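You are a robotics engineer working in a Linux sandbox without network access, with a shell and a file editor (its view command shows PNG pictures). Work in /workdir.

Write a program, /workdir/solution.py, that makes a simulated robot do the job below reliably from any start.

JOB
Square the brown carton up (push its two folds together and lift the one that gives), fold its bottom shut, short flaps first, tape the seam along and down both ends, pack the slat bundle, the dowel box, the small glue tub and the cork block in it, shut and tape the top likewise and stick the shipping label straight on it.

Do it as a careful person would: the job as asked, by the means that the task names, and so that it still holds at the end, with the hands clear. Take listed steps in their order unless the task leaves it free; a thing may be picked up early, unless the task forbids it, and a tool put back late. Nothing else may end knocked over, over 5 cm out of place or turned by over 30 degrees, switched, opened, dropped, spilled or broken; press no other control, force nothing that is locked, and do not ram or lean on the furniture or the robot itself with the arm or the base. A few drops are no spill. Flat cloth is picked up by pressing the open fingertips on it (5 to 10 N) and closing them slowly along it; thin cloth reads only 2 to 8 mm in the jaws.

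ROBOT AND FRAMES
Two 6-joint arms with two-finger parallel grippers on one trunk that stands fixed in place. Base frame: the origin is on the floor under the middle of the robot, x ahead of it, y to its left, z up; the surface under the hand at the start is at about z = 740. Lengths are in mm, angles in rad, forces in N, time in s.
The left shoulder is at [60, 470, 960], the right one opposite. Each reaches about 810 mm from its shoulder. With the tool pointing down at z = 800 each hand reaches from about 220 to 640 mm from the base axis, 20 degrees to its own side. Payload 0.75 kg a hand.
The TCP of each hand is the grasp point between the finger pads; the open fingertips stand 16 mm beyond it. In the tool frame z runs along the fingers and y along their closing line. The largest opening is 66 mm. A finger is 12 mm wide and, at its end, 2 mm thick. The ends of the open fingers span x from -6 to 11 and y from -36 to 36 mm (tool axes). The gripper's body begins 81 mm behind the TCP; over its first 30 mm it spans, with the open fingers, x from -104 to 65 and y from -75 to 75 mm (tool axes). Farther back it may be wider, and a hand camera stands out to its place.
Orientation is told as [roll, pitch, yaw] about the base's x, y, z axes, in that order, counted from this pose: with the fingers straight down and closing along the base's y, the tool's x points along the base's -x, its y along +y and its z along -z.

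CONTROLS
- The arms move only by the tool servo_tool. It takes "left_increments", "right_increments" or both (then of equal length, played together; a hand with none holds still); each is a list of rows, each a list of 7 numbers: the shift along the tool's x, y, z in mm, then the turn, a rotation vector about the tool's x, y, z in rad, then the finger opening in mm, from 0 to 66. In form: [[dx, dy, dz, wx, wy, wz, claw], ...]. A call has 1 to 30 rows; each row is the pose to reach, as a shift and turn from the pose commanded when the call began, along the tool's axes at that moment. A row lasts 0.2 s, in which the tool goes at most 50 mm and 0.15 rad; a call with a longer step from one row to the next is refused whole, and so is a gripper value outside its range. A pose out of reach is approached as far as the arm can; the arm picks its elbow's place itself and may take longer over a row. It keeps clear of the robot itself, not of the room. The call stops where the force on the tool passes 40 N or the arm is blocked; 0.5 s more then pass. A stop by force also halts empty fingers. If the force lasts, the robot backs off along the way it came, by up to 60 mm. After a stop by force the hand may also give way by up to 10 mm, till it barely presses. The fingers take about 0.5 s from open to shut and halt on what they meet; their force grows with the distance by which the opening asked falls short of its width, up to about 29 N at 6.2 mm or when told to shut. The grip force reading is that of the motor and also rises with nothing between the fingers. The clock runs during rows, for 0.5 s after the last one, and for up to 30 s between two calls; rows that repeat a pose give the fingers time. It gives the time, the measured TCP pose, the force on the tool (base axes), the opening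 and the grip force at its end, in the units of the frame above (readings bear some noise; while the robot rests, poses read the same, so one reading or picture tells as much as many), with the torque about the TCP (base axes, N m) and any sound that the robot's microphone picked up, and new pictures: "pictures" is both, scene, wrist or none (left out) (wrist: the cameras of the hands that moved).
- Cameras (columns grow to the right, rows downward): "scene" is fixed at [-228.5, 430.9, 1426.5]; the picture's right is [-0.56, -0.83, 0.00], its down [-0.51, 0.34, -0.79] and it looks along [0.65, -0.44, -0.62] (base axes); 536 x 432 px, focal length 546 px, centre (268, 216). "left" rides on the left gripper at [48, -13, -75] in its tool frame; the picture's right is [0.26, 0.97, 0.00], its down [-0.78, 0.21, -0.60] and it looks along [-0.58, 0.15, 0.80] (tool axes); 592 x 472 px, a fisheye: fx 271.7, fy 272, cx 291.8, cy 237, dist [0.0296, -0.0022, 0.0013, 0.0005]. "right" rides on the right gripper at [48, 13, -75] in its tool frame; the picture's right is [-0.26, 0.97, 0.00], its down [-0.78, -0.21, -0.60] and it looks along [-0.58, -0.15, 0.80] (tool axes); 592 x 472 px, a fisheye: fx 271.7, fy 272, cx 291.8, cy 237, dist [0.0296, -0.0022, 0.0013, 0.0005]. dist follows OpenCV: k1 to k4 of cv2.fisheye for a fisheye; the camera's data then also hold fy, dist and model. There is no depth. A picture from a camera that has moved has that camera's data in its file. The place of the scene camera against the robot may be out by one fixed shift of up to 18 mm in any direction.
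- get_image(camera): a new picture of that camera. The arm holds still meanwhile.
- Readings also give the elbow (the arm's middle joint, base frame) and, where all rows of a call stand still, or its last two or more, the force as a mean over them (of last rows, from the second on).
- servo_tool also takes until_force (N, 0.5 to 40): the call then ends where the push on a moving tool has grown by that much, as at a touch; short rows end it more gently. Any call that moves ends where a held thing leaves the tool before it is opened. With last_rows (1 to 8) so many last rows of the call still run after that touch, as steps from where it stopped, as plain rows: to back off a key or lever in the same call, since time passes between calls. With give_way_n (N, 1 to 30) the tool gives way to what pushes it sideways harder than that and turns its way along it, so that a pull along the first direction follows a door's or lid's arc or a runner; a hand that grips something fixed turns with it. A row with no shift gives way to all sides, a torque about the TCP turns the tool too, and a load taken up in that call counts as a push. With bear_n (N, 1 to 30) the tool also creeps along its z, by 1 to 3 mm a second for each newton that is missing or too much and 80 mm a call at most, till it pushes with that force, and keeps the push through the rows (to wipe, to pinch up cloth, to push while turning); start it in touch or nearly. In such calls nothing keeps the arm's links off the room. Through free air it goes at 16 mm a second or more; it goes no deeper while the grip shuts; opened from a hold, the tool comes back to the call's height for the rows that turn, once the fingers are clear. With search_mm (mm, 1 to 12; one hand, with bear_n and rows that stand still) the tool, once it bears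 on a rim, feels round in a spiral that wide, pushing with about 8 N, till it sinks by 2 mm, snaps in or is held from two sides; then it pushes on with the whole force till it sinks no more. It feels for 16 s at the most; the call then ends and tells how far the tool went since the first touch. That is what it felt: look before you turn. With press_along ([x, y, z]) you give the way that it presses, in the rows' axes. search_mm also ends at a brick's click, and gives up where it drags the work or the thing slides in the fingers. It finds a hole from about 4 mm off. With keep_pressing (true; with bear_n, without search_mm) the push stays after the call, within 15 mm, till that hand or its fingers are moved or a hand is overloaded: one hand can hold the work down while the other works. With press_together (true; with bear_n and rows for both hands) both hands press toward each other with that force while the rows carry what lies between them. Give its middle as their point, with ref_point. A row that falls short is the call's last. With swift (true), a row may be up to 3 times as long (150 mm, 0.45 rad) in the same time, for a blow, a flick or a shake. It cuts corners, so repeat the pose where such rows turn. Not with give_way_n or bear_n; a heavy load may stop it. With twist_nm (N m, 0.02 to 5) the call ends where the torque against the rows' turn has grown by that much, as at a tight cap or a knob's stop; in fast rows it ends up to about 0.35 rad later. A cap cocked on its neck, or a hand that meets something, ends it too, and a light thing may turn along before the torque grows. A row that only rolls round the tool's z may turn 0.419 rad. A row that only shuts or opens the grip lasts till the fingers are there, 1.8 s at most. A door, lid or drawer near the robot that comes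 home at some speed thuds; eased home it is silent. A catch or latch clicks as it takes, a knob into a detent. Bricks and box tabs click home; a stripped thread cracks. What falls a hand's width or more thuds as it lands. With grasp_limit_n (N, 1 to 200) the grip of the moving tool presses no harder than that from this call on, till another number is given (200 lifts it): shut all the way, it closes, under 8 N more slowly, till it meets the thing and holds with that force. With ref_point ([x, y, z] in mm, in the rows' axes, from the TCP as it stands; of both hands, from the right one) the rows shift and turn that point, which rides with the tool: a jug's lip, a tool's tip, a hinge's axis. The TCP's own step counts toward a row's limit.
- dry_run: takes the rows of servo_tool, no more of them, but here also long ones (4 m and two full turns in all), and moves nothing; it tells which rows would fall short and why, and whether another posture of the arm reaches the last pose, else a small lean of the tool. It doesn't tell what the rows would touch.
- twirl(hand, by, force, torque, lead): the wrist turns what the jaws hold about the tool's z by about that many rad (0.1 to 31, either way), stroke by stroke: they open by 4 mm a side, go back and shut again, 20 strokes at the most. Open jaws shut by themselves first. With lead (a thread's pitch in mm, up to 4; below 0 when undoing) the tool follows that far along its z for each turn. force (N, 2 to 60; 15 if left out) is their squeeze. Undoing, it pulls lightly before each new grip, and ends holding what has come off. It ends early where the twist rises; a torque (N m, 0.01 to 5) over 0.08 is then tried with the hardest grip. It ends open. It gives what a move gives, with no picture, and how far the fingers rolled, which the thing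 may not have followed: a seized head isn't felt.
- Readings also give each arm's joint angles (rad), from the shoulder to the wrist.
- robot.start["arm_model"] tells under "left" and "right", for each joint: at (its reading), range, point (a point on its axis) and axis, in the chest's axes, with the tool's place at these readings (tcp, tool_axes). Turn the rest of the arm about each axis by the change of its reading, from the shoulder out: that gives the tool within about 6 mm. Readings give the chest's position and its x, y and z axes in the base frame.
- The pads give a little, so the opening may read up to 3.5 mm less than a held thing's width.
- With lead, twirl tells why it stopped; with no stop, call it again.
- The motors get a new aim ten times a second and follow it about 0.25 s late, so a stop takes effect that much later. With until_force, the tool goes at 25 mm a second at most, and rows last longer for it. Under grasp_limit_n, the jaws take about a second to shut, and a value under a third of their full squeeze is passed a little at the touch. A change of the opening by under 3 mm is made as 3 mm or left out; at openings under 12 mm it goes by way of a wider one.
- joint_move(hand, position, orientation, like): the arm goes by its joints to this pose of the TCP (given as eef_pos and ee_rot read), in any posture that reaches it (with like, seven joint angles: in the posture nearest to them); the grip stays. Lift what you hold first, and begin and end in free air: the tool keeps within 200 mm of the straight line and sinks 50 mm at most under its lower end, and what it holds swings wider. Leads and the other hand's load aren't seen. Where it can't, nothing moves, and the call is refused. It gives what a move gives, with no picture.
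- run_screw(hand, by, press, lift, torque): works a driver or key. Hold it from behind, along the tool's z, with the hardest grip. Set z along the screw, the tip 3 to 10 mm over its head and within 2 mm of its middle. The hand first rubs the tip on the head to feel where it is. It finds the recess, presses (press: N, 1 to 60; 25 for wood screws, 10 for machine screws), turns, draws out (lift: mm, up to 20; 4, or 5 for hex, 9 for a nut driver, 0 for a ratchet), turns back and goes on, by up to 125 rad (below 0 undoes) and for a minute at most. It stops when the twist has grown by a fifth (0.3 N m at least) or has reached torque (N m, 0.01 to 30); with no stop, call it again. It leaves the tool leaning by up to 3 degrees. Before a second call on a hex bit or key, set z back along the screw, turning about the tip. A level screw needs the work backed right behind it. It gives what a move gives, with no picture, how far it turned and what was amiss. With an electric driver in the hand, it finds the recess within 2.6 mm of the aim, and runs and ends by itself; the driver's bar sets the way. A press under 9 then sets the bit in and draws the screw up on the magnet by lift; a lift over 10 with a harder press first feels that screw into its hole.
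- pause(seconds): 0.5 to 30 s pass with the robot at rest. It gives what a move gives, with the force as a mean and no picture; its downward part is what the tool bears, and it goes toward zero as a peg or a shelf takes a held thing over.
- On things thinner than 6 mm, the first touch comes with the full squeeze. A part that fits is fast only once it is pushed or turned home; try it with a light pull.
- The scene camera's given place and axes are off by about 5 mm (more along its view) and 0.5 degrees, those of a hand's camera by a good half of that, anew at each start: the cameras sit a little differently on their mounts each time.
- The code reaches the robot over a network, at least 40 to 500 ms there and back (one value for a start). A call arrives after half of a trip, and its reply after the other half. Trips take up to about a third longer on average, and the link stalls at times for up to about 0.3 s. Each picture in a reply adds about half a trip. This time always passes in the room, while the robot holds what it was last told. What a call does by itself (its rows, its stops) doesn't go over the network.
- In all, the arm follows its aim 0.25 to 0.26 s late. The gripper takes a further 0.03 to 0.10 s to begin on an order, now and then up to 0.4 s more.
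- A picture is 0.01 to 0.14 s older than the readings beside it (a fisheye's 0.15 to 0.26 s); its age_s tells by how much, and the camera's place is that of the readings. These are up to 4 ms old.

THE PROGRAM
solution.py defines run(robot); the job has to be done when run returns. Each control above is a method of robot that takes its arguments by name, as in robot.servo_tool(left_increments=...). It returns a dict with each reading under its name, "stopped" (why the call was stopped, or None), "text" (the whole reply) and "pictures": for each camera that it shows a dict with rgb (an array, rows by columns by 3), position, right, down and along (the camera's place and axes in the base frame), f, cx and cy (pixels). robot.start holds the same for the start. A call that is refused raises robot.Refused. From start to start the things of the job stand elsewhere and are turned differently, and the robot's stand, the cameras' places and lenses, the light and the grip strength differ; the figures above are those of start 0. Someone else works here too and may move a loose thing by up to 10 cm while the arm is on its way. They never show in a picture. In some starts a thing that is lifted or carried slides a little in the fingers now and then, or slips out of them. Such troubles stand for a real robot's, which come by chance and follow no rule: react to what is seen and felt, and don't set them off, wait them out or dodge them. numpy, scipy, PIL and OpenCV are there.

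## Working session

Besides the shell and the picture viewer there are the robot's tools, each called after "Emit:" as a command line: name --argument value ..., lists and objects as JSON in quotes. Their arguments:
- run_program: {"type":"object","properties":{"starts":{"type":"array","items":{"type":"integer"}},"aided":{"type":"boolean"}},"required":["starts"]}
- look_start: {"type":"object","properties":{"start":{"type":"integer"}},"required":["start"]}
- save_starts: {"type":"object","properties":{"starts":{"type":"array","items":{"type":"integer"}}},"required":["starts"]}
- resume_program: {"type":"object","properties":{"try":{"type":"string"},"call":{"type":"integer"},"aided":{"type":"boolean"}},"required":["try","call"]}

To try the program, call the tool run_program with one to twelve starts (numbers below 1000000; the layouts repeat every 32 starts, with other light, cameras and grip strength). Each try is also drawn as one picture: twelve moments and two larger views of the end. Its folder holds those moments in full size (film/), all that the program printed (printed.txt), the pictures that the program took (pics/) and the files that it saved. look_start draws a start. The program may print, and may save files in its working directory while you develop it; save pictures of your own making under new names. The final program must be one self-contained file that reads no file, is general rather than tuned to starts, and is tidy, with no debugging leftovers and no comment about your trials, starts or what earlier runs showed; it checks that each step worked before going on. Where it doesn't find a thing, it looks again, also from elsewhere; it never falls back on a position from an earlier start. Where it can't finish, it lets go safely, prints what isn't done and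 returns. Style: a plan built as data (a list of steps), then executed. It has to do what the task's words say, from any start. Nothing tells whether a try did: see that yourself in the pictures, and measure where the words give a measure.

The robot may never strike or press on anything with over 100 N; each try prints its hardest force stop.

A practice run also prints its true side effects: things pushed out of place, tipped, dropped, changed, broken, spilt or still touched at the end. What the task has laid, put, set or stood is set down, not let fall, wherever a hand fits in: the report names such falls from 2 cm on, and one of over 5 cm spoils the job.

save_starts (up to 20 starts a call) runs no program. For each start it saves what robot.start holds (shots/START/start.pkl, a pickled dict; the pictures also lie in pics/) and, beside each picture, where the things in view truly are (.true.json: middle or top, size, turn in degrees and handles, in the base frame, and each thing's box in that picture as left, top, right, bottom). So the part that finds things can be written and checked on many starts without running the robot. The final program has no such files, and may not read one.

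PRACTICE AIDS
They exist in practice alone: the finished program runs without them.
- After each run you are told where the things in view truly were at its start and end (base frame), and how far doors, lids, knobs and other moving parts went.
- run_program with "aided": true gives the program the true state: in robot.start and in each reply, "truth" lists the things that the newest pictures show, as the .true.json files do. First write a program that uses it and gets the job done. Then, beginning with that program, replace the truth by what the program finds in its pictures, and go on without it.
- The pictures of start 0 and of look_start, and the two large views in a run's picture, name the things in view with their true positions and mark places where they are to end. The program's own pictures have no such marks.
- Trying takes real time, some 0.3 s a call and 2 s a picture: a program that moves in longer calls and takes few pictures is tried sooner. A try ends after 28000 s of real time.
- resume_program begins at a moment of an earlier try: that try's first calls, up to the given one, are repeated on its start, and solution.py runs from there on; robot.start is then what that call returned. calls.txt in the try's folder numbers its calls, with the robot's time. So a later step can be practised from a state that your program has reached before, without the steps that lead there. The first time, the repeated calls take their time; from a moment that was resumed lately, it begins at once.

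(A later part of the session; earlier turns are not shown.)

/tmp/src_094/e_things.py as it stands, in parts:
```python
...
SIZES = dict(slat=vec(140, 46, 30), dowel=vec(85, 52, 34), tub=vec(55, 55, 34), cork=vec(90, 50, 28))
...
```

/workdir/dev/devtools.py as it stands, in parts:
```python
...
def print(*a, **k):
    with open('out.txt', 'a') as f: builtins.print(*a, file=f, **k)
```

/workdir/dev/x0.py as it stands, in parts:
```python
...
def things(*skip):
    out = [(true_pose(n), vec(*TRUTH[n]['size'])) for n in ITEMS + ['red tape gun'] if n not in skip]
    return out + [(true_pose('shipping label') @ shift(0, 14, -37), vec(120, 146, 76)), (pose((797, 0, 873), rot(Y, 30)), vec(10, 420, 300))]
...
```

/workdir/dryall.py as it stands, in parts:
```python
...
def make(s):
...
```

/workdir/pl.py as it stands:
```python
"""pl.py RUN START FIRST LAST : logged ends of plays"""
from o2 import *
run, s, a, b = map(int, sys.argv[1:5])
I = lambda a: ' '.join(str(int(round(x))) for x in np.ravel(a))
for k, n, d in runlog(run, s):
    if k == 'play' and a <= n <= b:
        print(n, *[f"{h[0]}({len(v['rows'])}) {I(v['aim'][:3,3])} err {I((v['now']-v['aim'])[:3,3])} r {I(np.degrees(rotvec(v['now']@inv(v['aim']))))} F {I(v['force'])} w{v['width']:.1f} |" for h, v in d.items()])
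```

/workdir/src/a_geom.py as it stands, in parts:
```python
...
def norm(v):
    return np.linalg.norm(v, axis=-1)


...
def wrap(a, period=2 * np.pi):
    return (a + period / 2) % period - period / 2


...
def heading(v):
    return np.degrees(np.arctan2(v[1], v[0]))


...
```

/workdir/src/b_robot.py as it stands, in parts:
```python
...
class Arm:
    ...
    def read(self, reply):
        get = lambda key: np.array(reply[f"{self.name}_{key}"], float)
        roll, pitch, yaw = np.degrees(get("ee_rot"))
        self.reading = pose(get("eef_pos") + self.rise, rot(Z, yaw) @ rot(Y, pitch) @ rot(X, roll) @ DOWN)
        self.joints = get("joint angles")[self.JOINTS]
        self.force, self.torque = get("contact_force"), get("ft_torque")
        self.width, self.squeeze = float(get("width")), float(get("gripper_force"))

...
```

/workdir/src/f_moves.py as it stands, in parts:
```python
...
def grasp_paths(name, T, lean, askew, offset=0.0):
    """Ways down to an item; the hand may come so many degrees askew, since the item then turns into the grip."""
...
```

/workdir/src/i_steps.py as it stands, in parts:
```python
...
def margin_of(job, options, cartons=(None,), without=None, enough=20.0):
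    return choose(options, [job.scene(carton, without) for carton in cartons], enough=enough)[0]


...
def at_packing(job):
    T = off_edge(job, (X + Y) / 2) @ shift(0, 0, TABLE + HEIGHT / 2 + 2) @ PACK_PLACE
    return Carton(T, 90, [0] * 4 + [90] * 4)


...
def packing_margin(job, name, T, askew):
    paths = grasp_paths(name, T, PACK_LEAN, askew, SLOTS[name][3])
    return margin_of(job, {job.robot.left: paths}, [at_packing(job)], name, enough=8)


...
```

```bash
cd /workdir && A=1 python3 f.py 98 145 | tr ';' '\n' | sed -n '/<cork 630>/,$p' | cut -c1-220 | head -60; ./py pl.py 98 145 630 665; cat o2.py
```

```text
 <cork 630>
 pick 19.9 r2
 C#636 168 0.59 386 29 789 y-26 c93 0 0 5 1 e2.6
 C#642 108 0.58 386 -17 789 y-30 c90 1 -1 6 1 e3.1
 C#649 142 0.57 391 -65 790 y-33 c92 1 -1 5 1 e3.4
 <slide_to_work 649>
 pick 6.3 l0 r1
 C#660 228 0.58 392 -64 790 y-32 c92 1 -1 6 1 e2.5
 ! 661 row 19 left hand: the force on the tool passed its limit at 40 N the readings are from after the stop
 stop #661 l 304 -35 889 err 8.5 -35.9 -46 -1.7 -2.7 -0.9 F 1 -5 -1 w 40.9 0.0
 stop #661 r 491 -130 905 err 1.7 -4.2 -31.3 3.4 0.2 -3.3 F -7 -3 -2 w 28.3 0.4
 Trying to shut and tape the top: row 19 left hand: the force on the tool passed its limit at 40 N the readings are from after the stop
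 the commanded pose is now the measured one.
 pick 20.0 l0
 pick 20.0 r0
 C#683 1765 0.67 398 -82 790 y-30 c92 0 1 5 1 e2.3
 L#686 feeder 30 0.46 396 -412 817 y-116 e -3 1 2 y-0
 L#686 gun 153 0.78 652 -291 772 y49
 <start_afresh 686>
 pick 19.9 r2
 C#692 149 0.57 399 -84 790 y-30 c93 0 0 5 2 e3.4
 C#698 72 0.52 400 -78 790 y-33 c92 0 0 5 2 e3.8
 C#705 131 0.56 390 -65 790 y-33 c93 1 0 4 2 e3.5
 <slide_to_work 705>
 pick 6.3 l0 r1
 C#714 240 0.59 390 -64 790 y-32 c92 0 1 6 2 e2.4
 ! 715 row 18 left hand: the force on the tool passed its limit at 40 N the readings are from after the stop
 stop #715 l 304 -31 883 err 9.5 -31.1 -51.7 -1.1 -3 -1.1 F 3 -9 -2 w 31.1 1.0
 stop #715 r 492 -132 907 err 3.4 -6.9 -29.2 3.2 0.3 -3.6 F -9 -5 -2 w 28.3 0.0
 Trying to shut and tape the top: row 18 left hand: the force on the tool passed its limit at 40 N the readings are from after the stop
 the commanded pose is now the measured one.
 pick 20.0 l0
 pick 20.0 r0
 C#735 1767 0.67 398 -81 790 y-31 c92 0 1 4 2 e2.6
 L#738 feeder 30 0.46 396 -412 817 y-116 e -4 1 2 y-1
 L#738 gun 149 0.78 652 -292 772 y49
 <start_afresh 738>
 pick 19.9 r2
 C#744 158 0.59 400 -82 790 y-31 c93 1 1 4 2 e3.5
 C#750 90 0.53 398 -77 790 y-33 c93 1 -1 5 2 e3.6
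 C#757 157 0.59 393 -65 790 y-33 c93 1 0 4 2 e3.4
 <slide_to_work 757>
 pick 6.3 l0 r1
 C#769 249 0.59 393 -64 790 y-32 c92 0 1 5 2 e2.5
 ! 770 row 17 left hand: the force on the tool passed its limit at 40 N the readings are from after the stop
 stop #770 l 306 -27 889 err 9.2 -27.1 -46.9 -1.1 -2.3 -0.9 F 1 -3 -3 w 31.8 0.1
 stop #770 r 491 -130 910 err -0 -4.8 -26 3 0.1 -3.3 F -8 -5 -2 w 28.3 0.1
 Trying to shut and tape the top: row 17 left hand: the force on the tool passed its limit at 40 N the readings are from after the stop
 the commanded pose is now the measured one.
 NOT DONE shut and tape the top
631 l(24) 373 423 1016 err 3 0 3 r 0 0 0 F 6 0 1 w63.3 |
633 r(31) 358 -33 949 err -1 0 -1 r 0 0 0 F -8 -12 -2 w31.8 |
637 r(7) 358 -37 889 err 3 -2 -2 r 0 0 0 F -1 -2 1 w31.8 |
638 r(5) 358 -37 889 err 3 -2 -2 r 0 0 0 F 6 10 6 w2.4 |
639 r(6) 356 -81 891 err 0 1 -4 r 0 0 0 F 8 10 -3 w2.4 |
643 r(1) 359 -82 893 err -2 0 -4 r 0 0 0 F -6 -8 -2 w2.4 |
644 r(8) 359 -128 893 err 0 -1 -4 r 0 0 0 F 7 9 -4 w2.4 |
645 r(4) 359 -128 893 err 0 -1 -1 r 0 0 0 F 6 7 -1 w32.2 |
646 r(7) 363 -123 963 err 0 0 -1 r 0 0 0 F -2 -1 -4 w32.2 |
650 l(1) 373 423 1016 err 1 1 3 r 0 0 0 F 2 -1 1 w28.3 |
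651 l(19) 296 1 935 err -2 -3 1 r 0 0 0 F -3 8 -2 w28.3 |
652 r(1) 363 -123 963 err 2 1 2 r 0 0 0 F 6 7 0 w28.3 |
653 r(20) 489 -125 936 err 0 -1 0 r 0 0 0 F -12 -7 -2 w28.3 |
654 l(2) 296 1 935 err 2 3 -2 r 0 0 0 F 3 -10 0 w28.3 |
655 l(2) 296 1 935 err 0 -2 3 r -1 0 0 F -3 7 0 w28.3 |
656 l(2) 296 1 935 err -1 0 -3 r 0 0 0 F 0 0 2 w28.3 |
657 l(2) 296 1 935 err -1 1 0 r 0 0 0 F 0 -2 -4 w28.3 |
664 l(1) 304 -35 889 err -3 0 -2 r 0 0 0 F 0 1 -1 w28.3 | r(1) 491 -130 905 err 2 -1 1 r 0 0 0 F 2 1 0 w28.3 |
665 l(3) 304 -35 889 err -2 0 -2 r 0 0 0 F 0 1 -1 w32.2 |
import glob, pickle, os, json, sys
for f in sorted(glob.glob('/workdir/src/*.py')): exec(compile(open(f).read(), f, 'exec'))
np.set_printoptions(precision=2, suppress=True, linewidth=200)
def shot(s):
    d = pickle.load(open(f'/workdir/shots/{s}/start.pkl', 'rb')); th = {}
    for c in ['scene', 'left', 'right']:
        for t in json.load(open(f'/workdir/shots/{s}/pics/000_{c}.true.json'))['things']: th.setdefault(t['name'], dict(t))
    return d, th
def rundir(n=None, s='*'):
    if n is None: n = max(int(d.split('_')[0]) for d in os.listdir('/workdir/runs'))
    return sorted(glob.glob(f"/workdir/runs/{int(n):03d}_start{s}") or glob.glob(f"/workdir/runs/{int(n):03d}_*"))[0]
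def runlog(n=None, s='*'): return pickle.load(open(rundir(n, s) + '/log.pkl', 'rb'))
def save(im, n='a'): cv2.imwrite(f'/workdir/v/{n}.png', im[..., ::-1] if im.ndim == 3 else im)
def tile(ims, cols):
    H=max(i.shape[0] for i in ims); W=max(i.shape[1] for i in ims); cols=min(cols,len(ims)); rows=(len(ims)+cols-1)//cols
    M=np.zeros((rows*H,cols*W,3),np.uint8)
    for k,i in enumerate(ims): M[k//cols*H:k//cols*H+i.shape[0],k%cols*W:k%cols*W+i.shape[1]]=i if i.ndim==3 else i[...,None]
    return M
_d = shot(15)[0]; LA, RA = Arm('left', _d), Arm('right', _d)
def views_of(n=None, s='*'):
    out = []
    for k, c, d in runlog(n, s):
        if k == 'view':
            v = object.__new__(View); v.__dict__.update(d); v.call = c; v.arm = {'left': LA, 'right': RA}.get(v.name); out.append(v)
            v.robot_balls = np.concatenate([arm_balls(a, v.hands[a.name][1], v.hands[a.name][2]) for a in (LA, RA)])
    return out
def label(im, t):
    im = np.ascontiguousarray(im).copy(); cv2.putText(im, str(t), (3, 14), 0, .5, (255, 255, 0), 1); return im
def panels(T, wall=2, flaps={}):
    """dict name -> (pose, size) ; pose origin at panel centre"""
    out = {}; t = 3.5
    P = T @ shift(-110, 0, t / 2)
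    for name, w, a in (('f', 220, wall), ('r', 150, 180 - wall), ('b', 220, wall), ('l', 150, 0)):
        M = P @ shift(w / 2, 0, -t / 2); h = 45.5 if w == 220 else 42
        out[name + 'w'] = (M, vec(w, 2 * h, t))
        for e, s in (('b', -1), ('t', 1)):
            out[name + e + 'f'] = (M @ shift(0, s * h, 0) @ turn(X, s * flaps.get(name + e + 'f', 0)) @ shift(0, s * 37.5, 0), vec(w - 6, 75, t))
        P = P @ shift(w, 0, 0) @ turn(Y, -a)
    return out
def draw_box(im, v, T, size, col=(0, 255, 0), sc=1):
    c = np.array([[x, y, z] for x in (-.5, .5) for y in (-.5, .5) for z in (-.5, .5)]) * size
    for i in range(8):
        for k in (1, 2, 4):
            if not i & k:
                p = (v.project(apply(T, np.linspace(c[i], c[i | k], 12))) + .5) * sc - .5
                cv2.polylines(im, [np.clip(p * 16, -1e6, 1e6).astype(np.int32)], False, col, 1, cv2.LINE_AA, 4)
def up(im, sc): return cv2.resize(im, None, fx=sc, fy=sc, interpolation=cv2.INTER_CUBIC if sc > 1 else cv2.INTER_AREA)
def show(n, calls, cols=3, sc=1, crop=None, s='*'):
    ims = []
    for v in views_of(n, s):
        if calls is None or v.call in calls:
            im = v.rgb if crop is None else v.rgb[crop[1]:crop[3], crop[0]:crop[2]]
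            ims.append(label(up(im, sc), f'{v.call}{v.name}'))
    save(tile(ims, cols))
def rectify(v, T, x0, x1, y0, y1, sc=3, grid=20):
    xs, ys = np.arange(x0, x1, 1 / sc), np.arange(y1, y0, -1 / sc)
    G = np.stack([*np.meshgrid(xs, ys), np.zeros((len(ys), len(xs)))], -1)
    uv = v.project(apply(T, G)).astype(np.float32); im = cv2.remap(v.rgb, uv[..., 0], uv[..., 1], cv2.INTER_CUBIC)
    if grid:
        for x in range(int(np.ceil(x0 / grid)) * grid, int(x1), grid):
            cv2.putText(im, str(x), (int((x - x0) * sc) - 8, 10), 0, .35, (255, 255, 0), 1)
            for y in range(int(np.ceil(y0 / grid)) * grid, int(y1), grid):
                cv2.circle(im, (int((x - x0) * sc), int((y1 - y) * sc)), 1, (0, 255, 0), -1)
                cv2.putText(im, str(y), (0, int((y1 - y) * sc) + 4), 0, .35, (255, 255, 0), 1)
    return im
def explain(options, scenes):
    """what limits each arm's best path, and the hand-hand distance"""
    tracks = []
    for arm, paths in options.items():
        rs = [rate(arm, p, scenes) for p in paths]; k = int(np.argmax([r[0] for r in rs])); m, qs = rs[k]; p = paths[k]
        print(arm.name, [round(max(-99, r[0])) for r in rs])
        if qs is None:
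            for n, w in enumerate(p): print('   ', n, [(q.round(1).tolist(), round(ease(arm, q))) for q in arm.postures(w[0])])
            continue
        print('  ease', [round(ease(arm, q)) for q in qs]); print('  dist', [round(s.distance(arm_balls(arm, q, 0)[len(FINGER_BALLS):])) for q, s in zip(qs, itertools.cycle(scenes))])
        tracks.append([loaded_balls(arm, q, w[1]) for q, w in zip(qs, p)])
    if len(tracks) == 2: print('  hands', [round(d) for d in map(ball_distance, *tracks)])
```

View /workdir/runs/098_start145/film.png

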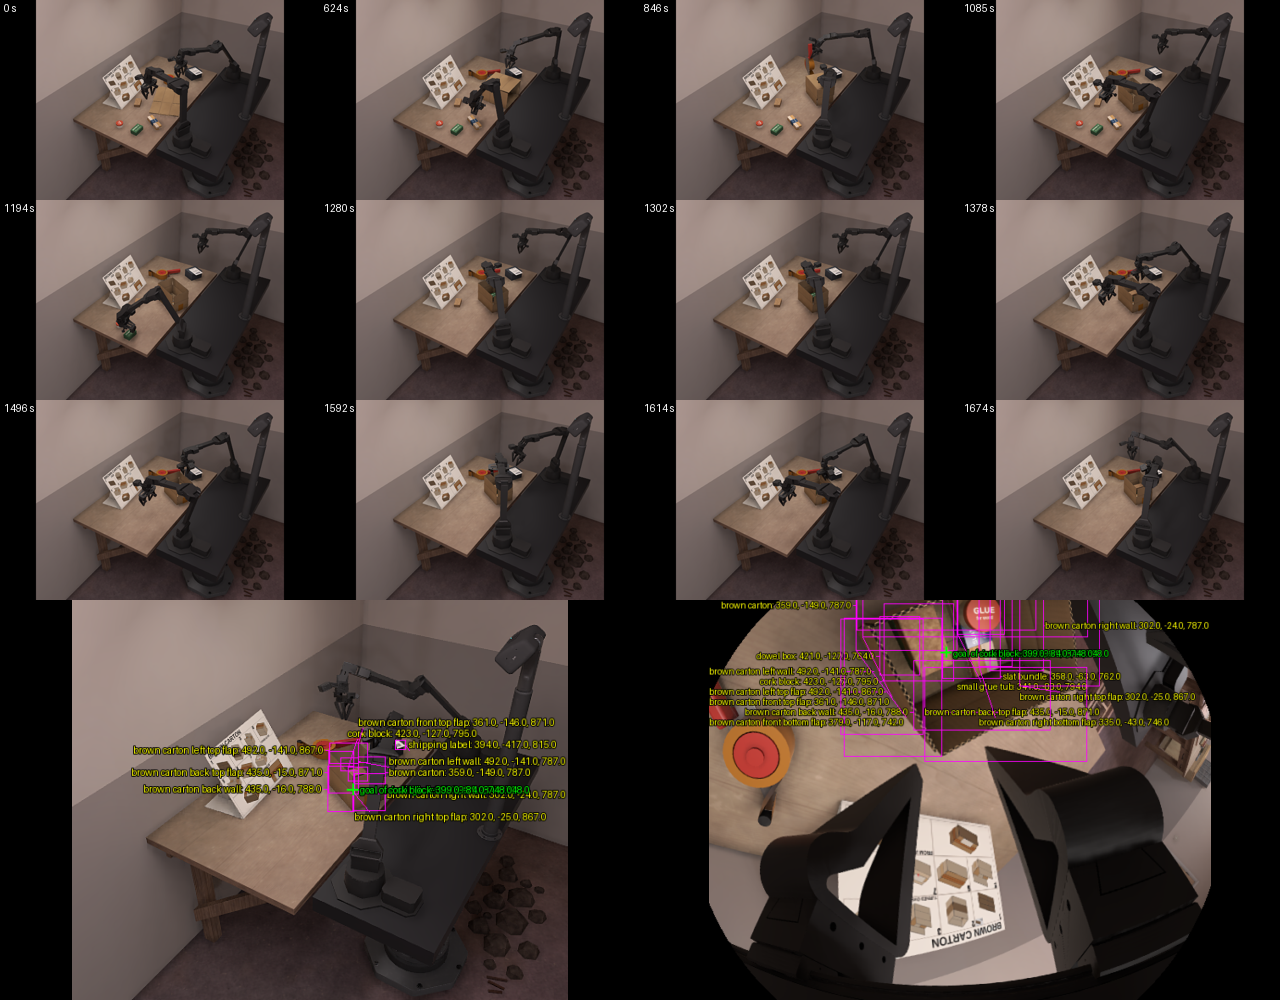

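```bash
cd /workdir && cat > /tmp/st.py <<'E'
import glob,re
for d in sorted(glob.glob('/workdir/runs/09[1-8]_*')):
    try: L=[re.sub(r' +',' ',re.sub(r'array|np.float64|[][()]','',l)).strip() for l in open(d+'/out.txt')]
    except: continue
    o=[]
    idx=[i for i,l in enumerate(L) if l.startswith('CK') and 'slide_to_work' in l]
    for i in idx:
        c=[l for l in L[i+1:i+8] if l.startswith('C#')]
        nxt=[l for l in L[i+1:i+14] if l.startswith('!') or 'Trying' in l]
        if c:
            w=c[0].split()
            if int(w[5])<800: o.append(' '.join(w[7:12])+(' T '+' '.join(c[0].split('TRUE')[1].split()[4:9]) if 'TRUE' in c[0] else '')+(' FAIL' if nxt else ''))
    print(d[14:], ' | '.join(o))
E
python3 /tmp/st.py | awk 'NF>1' | sed 's/_start/:/' | paste - - | cut -c1-200; cat dev/rep.py dev/y1.py | head -150
```

```text
091:41 c92 1 2 1 0	091:42 c92 0 0 -1 -1
091:43 c92 1 0 -1 1	091:44 c93 0 0 -2 1 FAIL
091:45 c92 -1 0 -2 0	091:46 c92 0 1 1 0
091:47 c92 0 0 -1 -1 FAIL	093:48 c92 0 0 -1 0
093:50 c92 0 1 -2 0	093:51 c92 0 1 0 0 FAIL
093:52 c92 0 0 -3 0	093:54 c92 -1 3 -1 -1
093:56 c92 0 0 0 0	093:57 c92 0 1 -2 0 FAIL
093:58 c92 0 1 2 0	093:59 c92 1 -2 -1 0
094:60 c92 0 0 0 -1	094:63 c92 1 0 -1 -2
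094:64 c92 -1 0 -1 0	094:65 c93 0 0 0 -1
094:66 c93 1 1 2 0	094:67 c93 0 0 0 0
094:81 c92 -1 1 1 -1	094:85 c92 0 0 0 0 FAIL
094:87 c92 1 3 -1 -1	095:100 c92 0 1 0 -1
095:106 c92 0 0 0 0	095:115 c92 0 0 0 0
095:116 c92 -1 -1 -1 0	095:117 c93 -1 1 2 -1
095:125 c92 2 1 -1 1 FAIL	095:97 c93 0 0 0 0
095:98 c93 1 1 1 -1	095:99 c92 0 0 0 -1
096:128 c93 0 0 0 1	096:133 c92 0 -1 -1 1 FAIL
096:134 c92 0 1 0 0	096:135 c92 -1 0 -2 -1
096:136 c93 1 0 -2 0 T c92 0 0 -1 0 FAIL	096:137 c92 1 1 -1 1 FAIL
096:147 c92 1 2 0 0	096:158 c92 0 1 -1 2
098:140 c92 0 1 -2 -1	098:141 c92 1 0 -2 0 FAIL
098:142 c93 1 0 0 1	098:143 c92 0 -1 -1 -1
098:144 c92 0 0 -1 0	098:145 c92 1 -1 6 1 FAIL | c92 0 1 6 2 FAIL | c92 0 1 5 2 FAIL
098:148 c91 0 0 -1 0	098:149 c92 -1 1 1 -1
098:150 c93 0 1 0 -1	098:151 c92 1 1 -2 1

NAMES = dict(slat='slat bundle', dowel='dowel box', tub='small glue tub', cork='cork block', gun='red tape gun', feeder='shipping label', label='shipping label')
FRAME = [np.eye(4)]
def true_pose(name):
    t = TRUTH[NAMES.get(name, name)]; return FRAME[0] @ pose(t['centre'], rot(Z, t['yaw']))
def fresh(name, n=2): return NAMES[name] in TRUTH and TRUTH[NAMES[name]]['seen'] >= DEV['calls'] - n
def explain(options, scenes, idle=None):
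    tracks = []
    for arm, paths in options.items():
        rs = [rate(arm, p, scenes) for p in paths]; k = int(np.argmax([r[0] for r in rs])); m, qs = rs[k]; p = paths[k]
        print(arm.name, [round(max(-99, r[0])) for r in rs][:16])
        if qs is None:
            print('   ', [max([round(ease(arm, q)) for q in arm.postures(w[0])], default=None) for w in p]); continue
        print('  ease', [round(ease(arm, q)) for q in qs]); print('  dist', [round(s.clearance(arm_balls(arm, q, w[1]))) for q, w, s in zip(qs, p, itertools.cycle(scenes))])
        d, n, B = min((s.distance(b[None]), n, tuple(b)) for n, (q, s) in enumerate(zip(qs, itertools.cycle(scenes))) for b in arm_balls(arm, q, 0)[len(FINGER_BALLS):]); print('  ball', round(d), n, np.round(B), apply(inv(arm.fk(qs[n])), B[:3]).round())
        tracks.append([loaded_balls(arm, q, w[1]) for q, w in zip(qs, p)])
    if idle and tracks: tracks.append([loaded_balls(idle, idle.q, idle.width)] * len(tracks[0]))
    if len(tracks) == 2: print('  hands', [round(d) for d in map(ball_distance, *tracks)])
def true_carton(since=3):
    fr = {n[13:]: t for n, t in TRUTH.items() if n.startswith('brown carton') and 'centre' in t and t['seen'] >= max(x['seen'] for x in TRUTH.values()) - since}
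    sides = ['back', 'right', 'front', 'left']
    a = [180 - t['now'] if n == 'back wall' else t['now'] for n, t in fr.items() if n.endswith('wall')]
    names = [s + ' wall' if s != 'front' else '' for s in sides] + [f'{s} {e} flap' for e in ('bottom', 'top') for s in sides]
    c = Carton(np.eye(4), np.mean(a) if a else 90, [TRUTH.get('brown carton ' + n, {}).get('now', 0) for n in names[4:]])
    P = np.array([(T[:3, 3], apply(FRAME[0], fr[n]['centre'])) for n, (T, _) in zip(names, c.boxes()) if n in fr]); m = P.mean(0)
    U, _, V = np.linalg.svd((P[:, 1] - m[1]).T @ (P[:, 0] - m[0])); R = U @ np.diag([1, 1, np.linalg.det(U @ V)]) @ V
    return c.changed(T=pose(m[1] - R @ m[0], R))
def nearest_telling(c, like): return min((c, c.turned_round(), c.turned_over(), c.turned_over().turned_round()), key=lambda k: gap(k.T, like.T)[1])
def I(a): return ' '.join(str(int(round(x))) for x in np.ravel(a))
def tell(c): return f"{I(c.T[:3, 3])} y{heading(c.T[:3, 0]):.0f} c{c.corner:.0f} [{I(c.flaps[:4])}]"
def safe(f):
    def g(*a):
        try: f(*a)
        except Exception as e: print('  ?', f.__name__, repr(e)[:60])
    return g
@safe
def report_all(job, views):
    print('\n  rise', job.robot.left.rise[2].round(1))
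    if TRUTH:
        FRAME[0] = np.eye(4); ks = [k for k in job.things if NAMES.get(k) in TRUTH]
        P = np.array([(true_pose(k)[:2, 3], job.things[k][:2, 3]) for k in ks]); ok = norm(P[:, 0] - P[:, 1]) < 25; m = P[ok].mean(0); a, b = (P[ok] - m).transpose(1, 0, 2)
        R = rot(Z, np.degrees(np.arctan2((a[:, 0] * b[:, 1] - a[:, 1] * b[:, 0]).sum(), (a * b).sum())))
        job.frame = FRAME[0] = pose(np.r_[m[1], 0] - R @ np.r_[m[0], 0], R)
        print('  found', *[f"{k} {norm((job.things[k] - true_pose(k))[:2, 3]):.1f}" for k in ks])
@safe
def report_carton(job, views, expected, result):
    s, share, c = result; o = f"  C#{DEV['calls']} {s:.0f} {share:.2f} {tell(c)}"
    LOG.append(('carton', DEV['calls'], dict(expected=[vars(e) for e in expected], got=vars(c), tints={v.arm.name if v.arm else 'scene': job.tints[v.arm] for v in views}, frame=FRAME[0])))
    if TRUTH:
        t = nearest_telling(true_carton(2), c); d = gap(t.T, c.T)
        o += f' e{d[0]:.1f}' if d[0] < 4 and d[1] < 2 and abs(t.corner - c.corner) < 3 and abs(t.flaps - c.flaps).max() < 7 else f' TRUE {tell(t)} {I(t.flaps[4:])} a{d[1]:.0f}'
    print(o)
@safe
def report_thing(job, name, score, share, T):
    o = f"  L#{DEV['calls']} {name} {score:.0f} {share:.2f} {I(T[:3, 3])} y{heading(T[:, 0]):.0f}"
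    if TRUTH and fresh(name): G = true_pose(name); o += f" e {I((T - G)[:3, 3])} y{wrap(heading(T[:, 0]) - heading(G[:, 0]), 180) * (name != 'tub'):.0f}" + (' TILT' * (TRUTH[NAMES[name]]['tilt'] > 3))
    print(o)
@safe
def report_grip(job, arm, score, share, T):
    name, grip = job.held[arm]; N = arm.now @ job.first_grips[arm]; D = inv(N) @ T
    o = f"  G#{DEV['calls']} {name} {score:.0f} {share:.2f} d {I(D[:3, 3])} r {np.degrees(rotvec(D)).round(1)} w{arm.width}"
    if TRUTH and fresh(name): o += f" true {I(apply(inv(N), true_pose(name)[:3, 3]))}"
    print(o)
@safe
def peek(job, name):
    if not TRUTH or 'DRY' in globals(): return
    job.robot.look(job.robot.right if job.held else job.robot.left); t = TRUTH[NAMES[name]]; G = true_pose(name)
    N = job.robot.right.now @ job.held[job.robot.right][1] if job.held else job.carton.T
    print('  P', name, fresh(name, 0), I(apply(inv(N), G[:3, 3])), 'yaw', round(wrap(heading(G[:, 0]) - heading(N[:, 0]), 360)), 'tilt', t['tilt'])
@safe
def rel(job, tag, *arms):
    if not TRUTH or 'DRY' in globals(): return
    R = job.carton.T[:3, :3]; job.robot.look(arms[0]); c = nearest_telling(true_carton(0), job.carton)
    print('  R', tag, *[I((a.now - a.aim)[:3, 3] @ R) + ';' for a in arms], tell(c))
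def upgrade(job):
    FRAME[0] = getattr(job, 'frame', np.eye(4)); return job
def run(link):
    job, done = restore(link); job = job or Job(link); n0, k0 = map(int, done.split()[0].split('.')) if done else (0, -1)
    n0 -= SHIFT * (n0 > 1)
    def wrapped(n, k, step):
        def f(job):
            DEV['step'] = getattr(step, '__name__', None) or step.keywords['name']; c = DEV['calls']; step(job)
            if DEV['calls'] > c: checkpoint(job, f"{n}.{k} {DEV['step']}")
        return f
    try:
        for n, (title, steps) in list(enumerate(PLAN))[n0:STOP]:
            steps = [wrapped(n, k, s) for k, s in enumerate(steps)]
            if not any(succeeds(job, title, [wrapped(n, -1, start_afresh)] + steps if attempt else steps[(k0 + 1) * (n == n0):]) for attempt in range(TRIES)):
                succeeds(job, 'let go', [let_go_of_all, put_back]); print('NOT DONE', title); break
        else: print('ALL DONE', round(time.process_time()))
    except Exception: print('CRASH', traceback.format_exc()[-900:])
    finally: pickle.dump(LOG, open('log.pkl', 'wb'))
STOP = 99; TRIES = 3; SHIFT = 0
```

```bash
cd /workdir && cp -r src bak/src_098 && cat dryall.py && cat dry.py && cat sub.py && cat py
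```

```text
"""dryall.py LAYOUTS STEPS: kinematic run on layouts from shots"""
import sys, glob, os, builtins
exec(compile(open('/workdir/solution.py').read(), 'solution.py', 'exec'))
print = builtins.print; os.chdir('/tmp'); DRY = True
ROWS = [0]
def _set(a, q):
    a.q, a.aim, a.joints = q, a.fk(q), q - a.offset; a.reading = a.fk(a.joints)
def play(self, tracks, **o):
    ROWS[0] += max(map(len, tracks.values())) + 3
    ms = []
    for k in range(max(map(len, tracks.values()))):
        ms.append(ball_distance(*[loaded_balls(a, a.q, a.opening) for a in self.arms]))
        for a, rows in tracks.items():
            q, w, a.push = rows[min(k, len(rows) - 1)]
            d = gap(a.aim, a.fk(q))
            if d[0] > 48 or d[1] > 8.3 or abs(q - a.q).max() > .5: print('LONG ROW', a.name, d, q - a.q)
            _set(a, q); a.opening = w; a.width = (21 if a.name == 'right' else 50) if w == 0 and ('grasp_limit_n' in o or len(a.cargo) > 1) else w
    L, R = self.arms; m = ball_distance(*[loaded_balls(a, a.q, a.opening) for a in self.arms])
    m = min(m, *ms)
    if m < 8: print('HANDS CLOSE', round(m), 'bare', round(ball_distance(*[arm_balls(a, a.q, a.opening) for a in self.arms])))
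def jump(self, a, q): os.environ.get("J") and print("J", a.name, a.q, q, a.aim[:3, 3].round(), a.fk(q)[:3, 3].round()); _set(a, q); a.synced = True; ROWS[0] += 8
Robot.play, Robot.jump, Robot.look, Robot.call = play, jump, lambda *a: None, lambda *a, **k: dict(text='', stopped=None)
Robot.heard = property(lambda s: 'rip ' * 5 + 'snap', lambda s, v: None)
def _obs(s, *e, **k):
    s.carton = e[0] if e else s.carton
    if s.carton.T[2, 2] > .9 and s.carton.corner == 84: s.carton = s.carton.changed(corner=83)
    return s.carton
def _spot(s, name, *a, **k): s.things[name] = upright(s.things[name], TABLE + LOOKS[name][0]); return True
Job.observe, Job.spot, Job.glance, Job.see_grip = _obs, _spot, lambda *a, **k: [], lambda s, arm: s.held[arm][1]
import json
search = lambda *a: []
colour_misses = lambda *a: ([9], [9])
tape_contrast = lambda *a: np.ones(11) * 50
fit_thing = lambda v, n, T, *a: (50, .7, T)
def make(s):
    d = pickle.load(open(f'/workdir/shots/{s}/start.pkl', 'rb')); TRUTH.clear()
    for c in ['scene', 'left', 'right']:
        for t in json.load(open(f'/workdir/shots/{s}/pics/000_{c}.true.json'))['things']: TRUTH.setdefault(t['name'], dict(t, seen=0))
    for k, v in json.load(open('/workdir/extra.json')).get(str(s), {}).items(): TRUTH.setdefault(k, v)
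    if 'brown carton' not in TRUTH:
        g = ground_of(true_carton()); TRUTH['brown carton'] = dict(centre=g[:3, 3], yaw=heading(g[:3, 0]) - 90, seen=0)
    l = TRUTH['shipping label']['centre']
    TRUTH.setdefault('red tape gun', dict(centre=[520, l[1] + 170, 769], yaw=8)); TRUTH.setdefault('small glue tub', dict(centre=[600, 400, 757], yaw=8))
    job = Job(type('L', (), dict(start=d)))
    job.things = {k: true_pose(k) for k in NAMES if k != 'label'}; t = TRUTH.get('leaflet', dict(centre=[830, TRUTH['brown carton']['centre'][1] - 60, 873], yaw=-90))
    job.things['leaflet'] = planar(*t['centre'][:2], t['yaw'] + 90, 744) @ shift(-96, 0, 0); t = TRUTH['brown carton']
    job.carton = lying(planar(*t['centre'][:2], t['yaw'] + 90, TABLE), 2)
    job.ground = cv2.convexHull(np.float32(np.concatenate([apply(T, CORNERS * size) for T, size in job.boxes()])[:, :2]))
    job.edge = {21: 340, 29: 316, 8: 300, 9: 304, 11: 300, 14: 300, 18: 300}.get(s, 280)
    for a in job.robot.arms: _set(a, HOME)
    return job
if os.environ.get('OE'): exec(os.environ['OE'])
for s in eval(sys.argv[1]):
    job = make(s); out = []
    print = lambda *a, **k: out.append(str(round(max(a[1], -99))) if a[0] == '  pick' and not os.environ.get('V') else ' '.join(map(str, a))) if a[0] not in ('  touch', '  contact', '  grip', '  down', '  tape', '  in', '  label', '  feeder') else 0
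    try:
        for n, (title, steps) in enumerate(PLAN):
            if n == 0: continue
            if len(sys.argv) > 2 and str(n) not in sys.argv[2].split(','):
                if n == 2: job.carton = Carton(at_work(job), 83)
                if n == 3: job.carton = Carton(at_work(job), 87, [90] * 4 + [0] * 4)
                if n == 4: job.carton = at_packing(job).changed(corner=93)
                if 5 <= n <= 8: job.things.pop(steps[0].keywords['name'])
                if n == 9: job.homes.setdefault('gun', job.things['gun']); job.carton = Carton(at_work(job, 47.5), 93, [90] * 8)
                continue
            out.append(f'|{n}:'); t = time.time()
            for step in steps: step(job)
            if time.time() - t > 15: out.append(f'({time.time() - t:.0f}s)')
    except Failure as e: out.append(f'FAIL {e}')
    builtins.print(s, *out, flush=True, sep=os.environ.get('V') and '\n' or ' ')
"""dry.py RUN STEP : runs solution.py kinematically from the checkpoint after STEP in run RUN"""
import sys, glob, os, builtins
exec(compile(open('/workdir/solution.py').read(), 'solution.py', 'exec'))
print = builtins.print; os.chdir('/tmp'); DRY = True
def restore(link):
    for f in glob.glob(f'/workdir/runs/{sys.argv[1].zfill(3)}*/ck_*.pkl'):
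        s, DEV['calls'], t, name = pickle.load(open(f, 'rb'))
        if name == sys.argv[2]: break
    else: raise SystemExit('no such checkpoint')
    TRUTH.update(t); job = upgrade(_unflat(pickle.loads(s), {}))
    for a in job.robot.arms:
        for k in ('push', 'pushing'): a.__dict__.setdefault(k, np.zeros(3))
        a.__dict__.setdefault('cargo', np.zeros((0, 4))); a.__dict__.setdefault('synced', False)
    return job, name
ROWS = [0]
def _set(a, q):
    a.q, a.aim, a.joints = q, a.fk(q), q - a.offset; a.reading = a.fk(a.joints)
def play(self, tracks, **o):
    ROWS[0] += max(map(len, tracks.values())) + 3
    ms = []
    for k in range(max(map(len, tracks.values()))):
        ms.append(ball_distance(*[loaded_balls(a, a.q, a.opening) for a in self.arms]))
        for a, rows in tracks.items():
            q, w, a.push = rows[min(k, len(rows) - 1)]
            d = gap(a.aim, a.fk(q))
            if d[0] > 48 or d[1] > 8.3 or abs(q - a.q).max() > .5: print('LONG ROW', a.name, d, q - a.q)
            _set(a, q); a.opening = w; a.width = 30 if w == 0 and ('grasp_limit_n' in o or a.load[0]) else w
    L, R = self.arms; m = ball_distance(*[loaded_balls(a, a.q, a.opening) for a in self.arms])
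    m = min(m, *ms)
    if m < 8: print('HANDS CLOSE', round(m), 'bare', round(ball_distance(*[arm_balls(a, a.q, a.opening) for a in self.arms])))
def jump(self, a, q): os.environ.get("J") and print("J", a.name, a.q, q, a.aim[:3, 3].round(), a.fk(q)[:3, 3].round()); _set(a, q); a.synced = True; ROWS[0] += 8
Robot.play, Robot.jump, Robot.look, Robot.call = play, jump, lambda *a: None, lambda *a, **k: dict(text='', stopped=None)
Robot.heard = property(lambda s: 'rip snap', lambda s, v: None)
Job.peek = st = rel = tr = gun_now = lambda *a: None
checkpoint = lambda j, n: print('ok', n, ROWS[0] / 5)
run(None)
def _p(f): return '/workdir/' + (f if '.' in f else f'src/{f}.py')
def sub(f,a,b,n=None):
    f=_p(f); s=open(f).read(); assert a in s,(f,a); open(f,'w').write(s.replace(a,b))
def cut(f,a,b,new):
    """replace from the start of a up to (not including) b; b None = end of file"""
    f=_p(f); s=open(f).read(); i=s.index(a); j=s.index(b,i+1) if b else len(s); open(f,'w').write(s[:i]+new+s[j:])
#!/bin/bash
cd /workdir; PYTHONPATH=$PYTHONPATH:/workdir exec python3 "$@"
```

```bash
cd /workdir && cat > /tmp/far.py <<'E'
import sys
sys.argv=['x','[]']
exec(open('/workdir/dryall.py').read())
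print=builtins.print
for s in range(32):
    job=make(s); arm=job.robot.left; o=[]
    for name in SIZES:
        T=job.things[name]; d=(T[:3,3]-arm.shoulder)[:2]; r=norm(d); phi=wrap(heading(T[:,0])-heading(d),180)
        pm=packing_margin(job,name,T,13)
        if pm<2:
            m=lambda lean,askew: margin_of(job,{arm:grasp_paths(name,T,lean,askew)},[at_packing(job)],without=name,enough=8)
            o.append(f"{name} ({T[0,3]:.0f},{T[1,3]:.0f}) r{r:.0f} phi{phi:.0f} pm{max(pm,-99):.0f} "+' '.join(f"{a}:{max(-99,*(m(l,a) for l in (35,43,50,24,12))):.0f}" for a in (0,13,19,26)))
    if o: print(s,' | '.join(o),flush=True)
E
time ./py /tmp/far.py
```

```text
1 tub (750,412) r692 phi-64 pm-99 0:7 13:8 19:8 26:8
4 cork (710,353) r660 phi89 pm-99 0:-99 13:-99 19:-99 26:7
7 cork (679,153) r695 phi46 pm-99 0:-99 13:6 19:7 26:7
11 cork (678,191) r678 phi-82 pm-99 0:-99 13:-99 19:-99 26:5
12 slat (690,188) r690 phi-59 pm-99 0:-99 13:-99 19:6 26:7
14 cork (653,209) r648 phi86 pm-99 0:-99 13:-99 19:6 26:7
15 tub (609,54) r689 phi40 pm-99 0:6 13:8 19:8 26:8
19 tub (559,32) r664 phi-12 pm-10 0:5 13:7 19:7 26:7
24 slat (621,138) r652 phi-85 pm-99 0:-99 13:-99 19:6 26:7
27 slat (669,221) r658 phi-67 pm-99 0:-99 13:7 19:7 26:8
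30 tub (696,169) r704 phi44 pm-99 0:7 13:8 19:8 26:8
real	0m13.387s
user	0m13.409s
sys	0m0.112s
```

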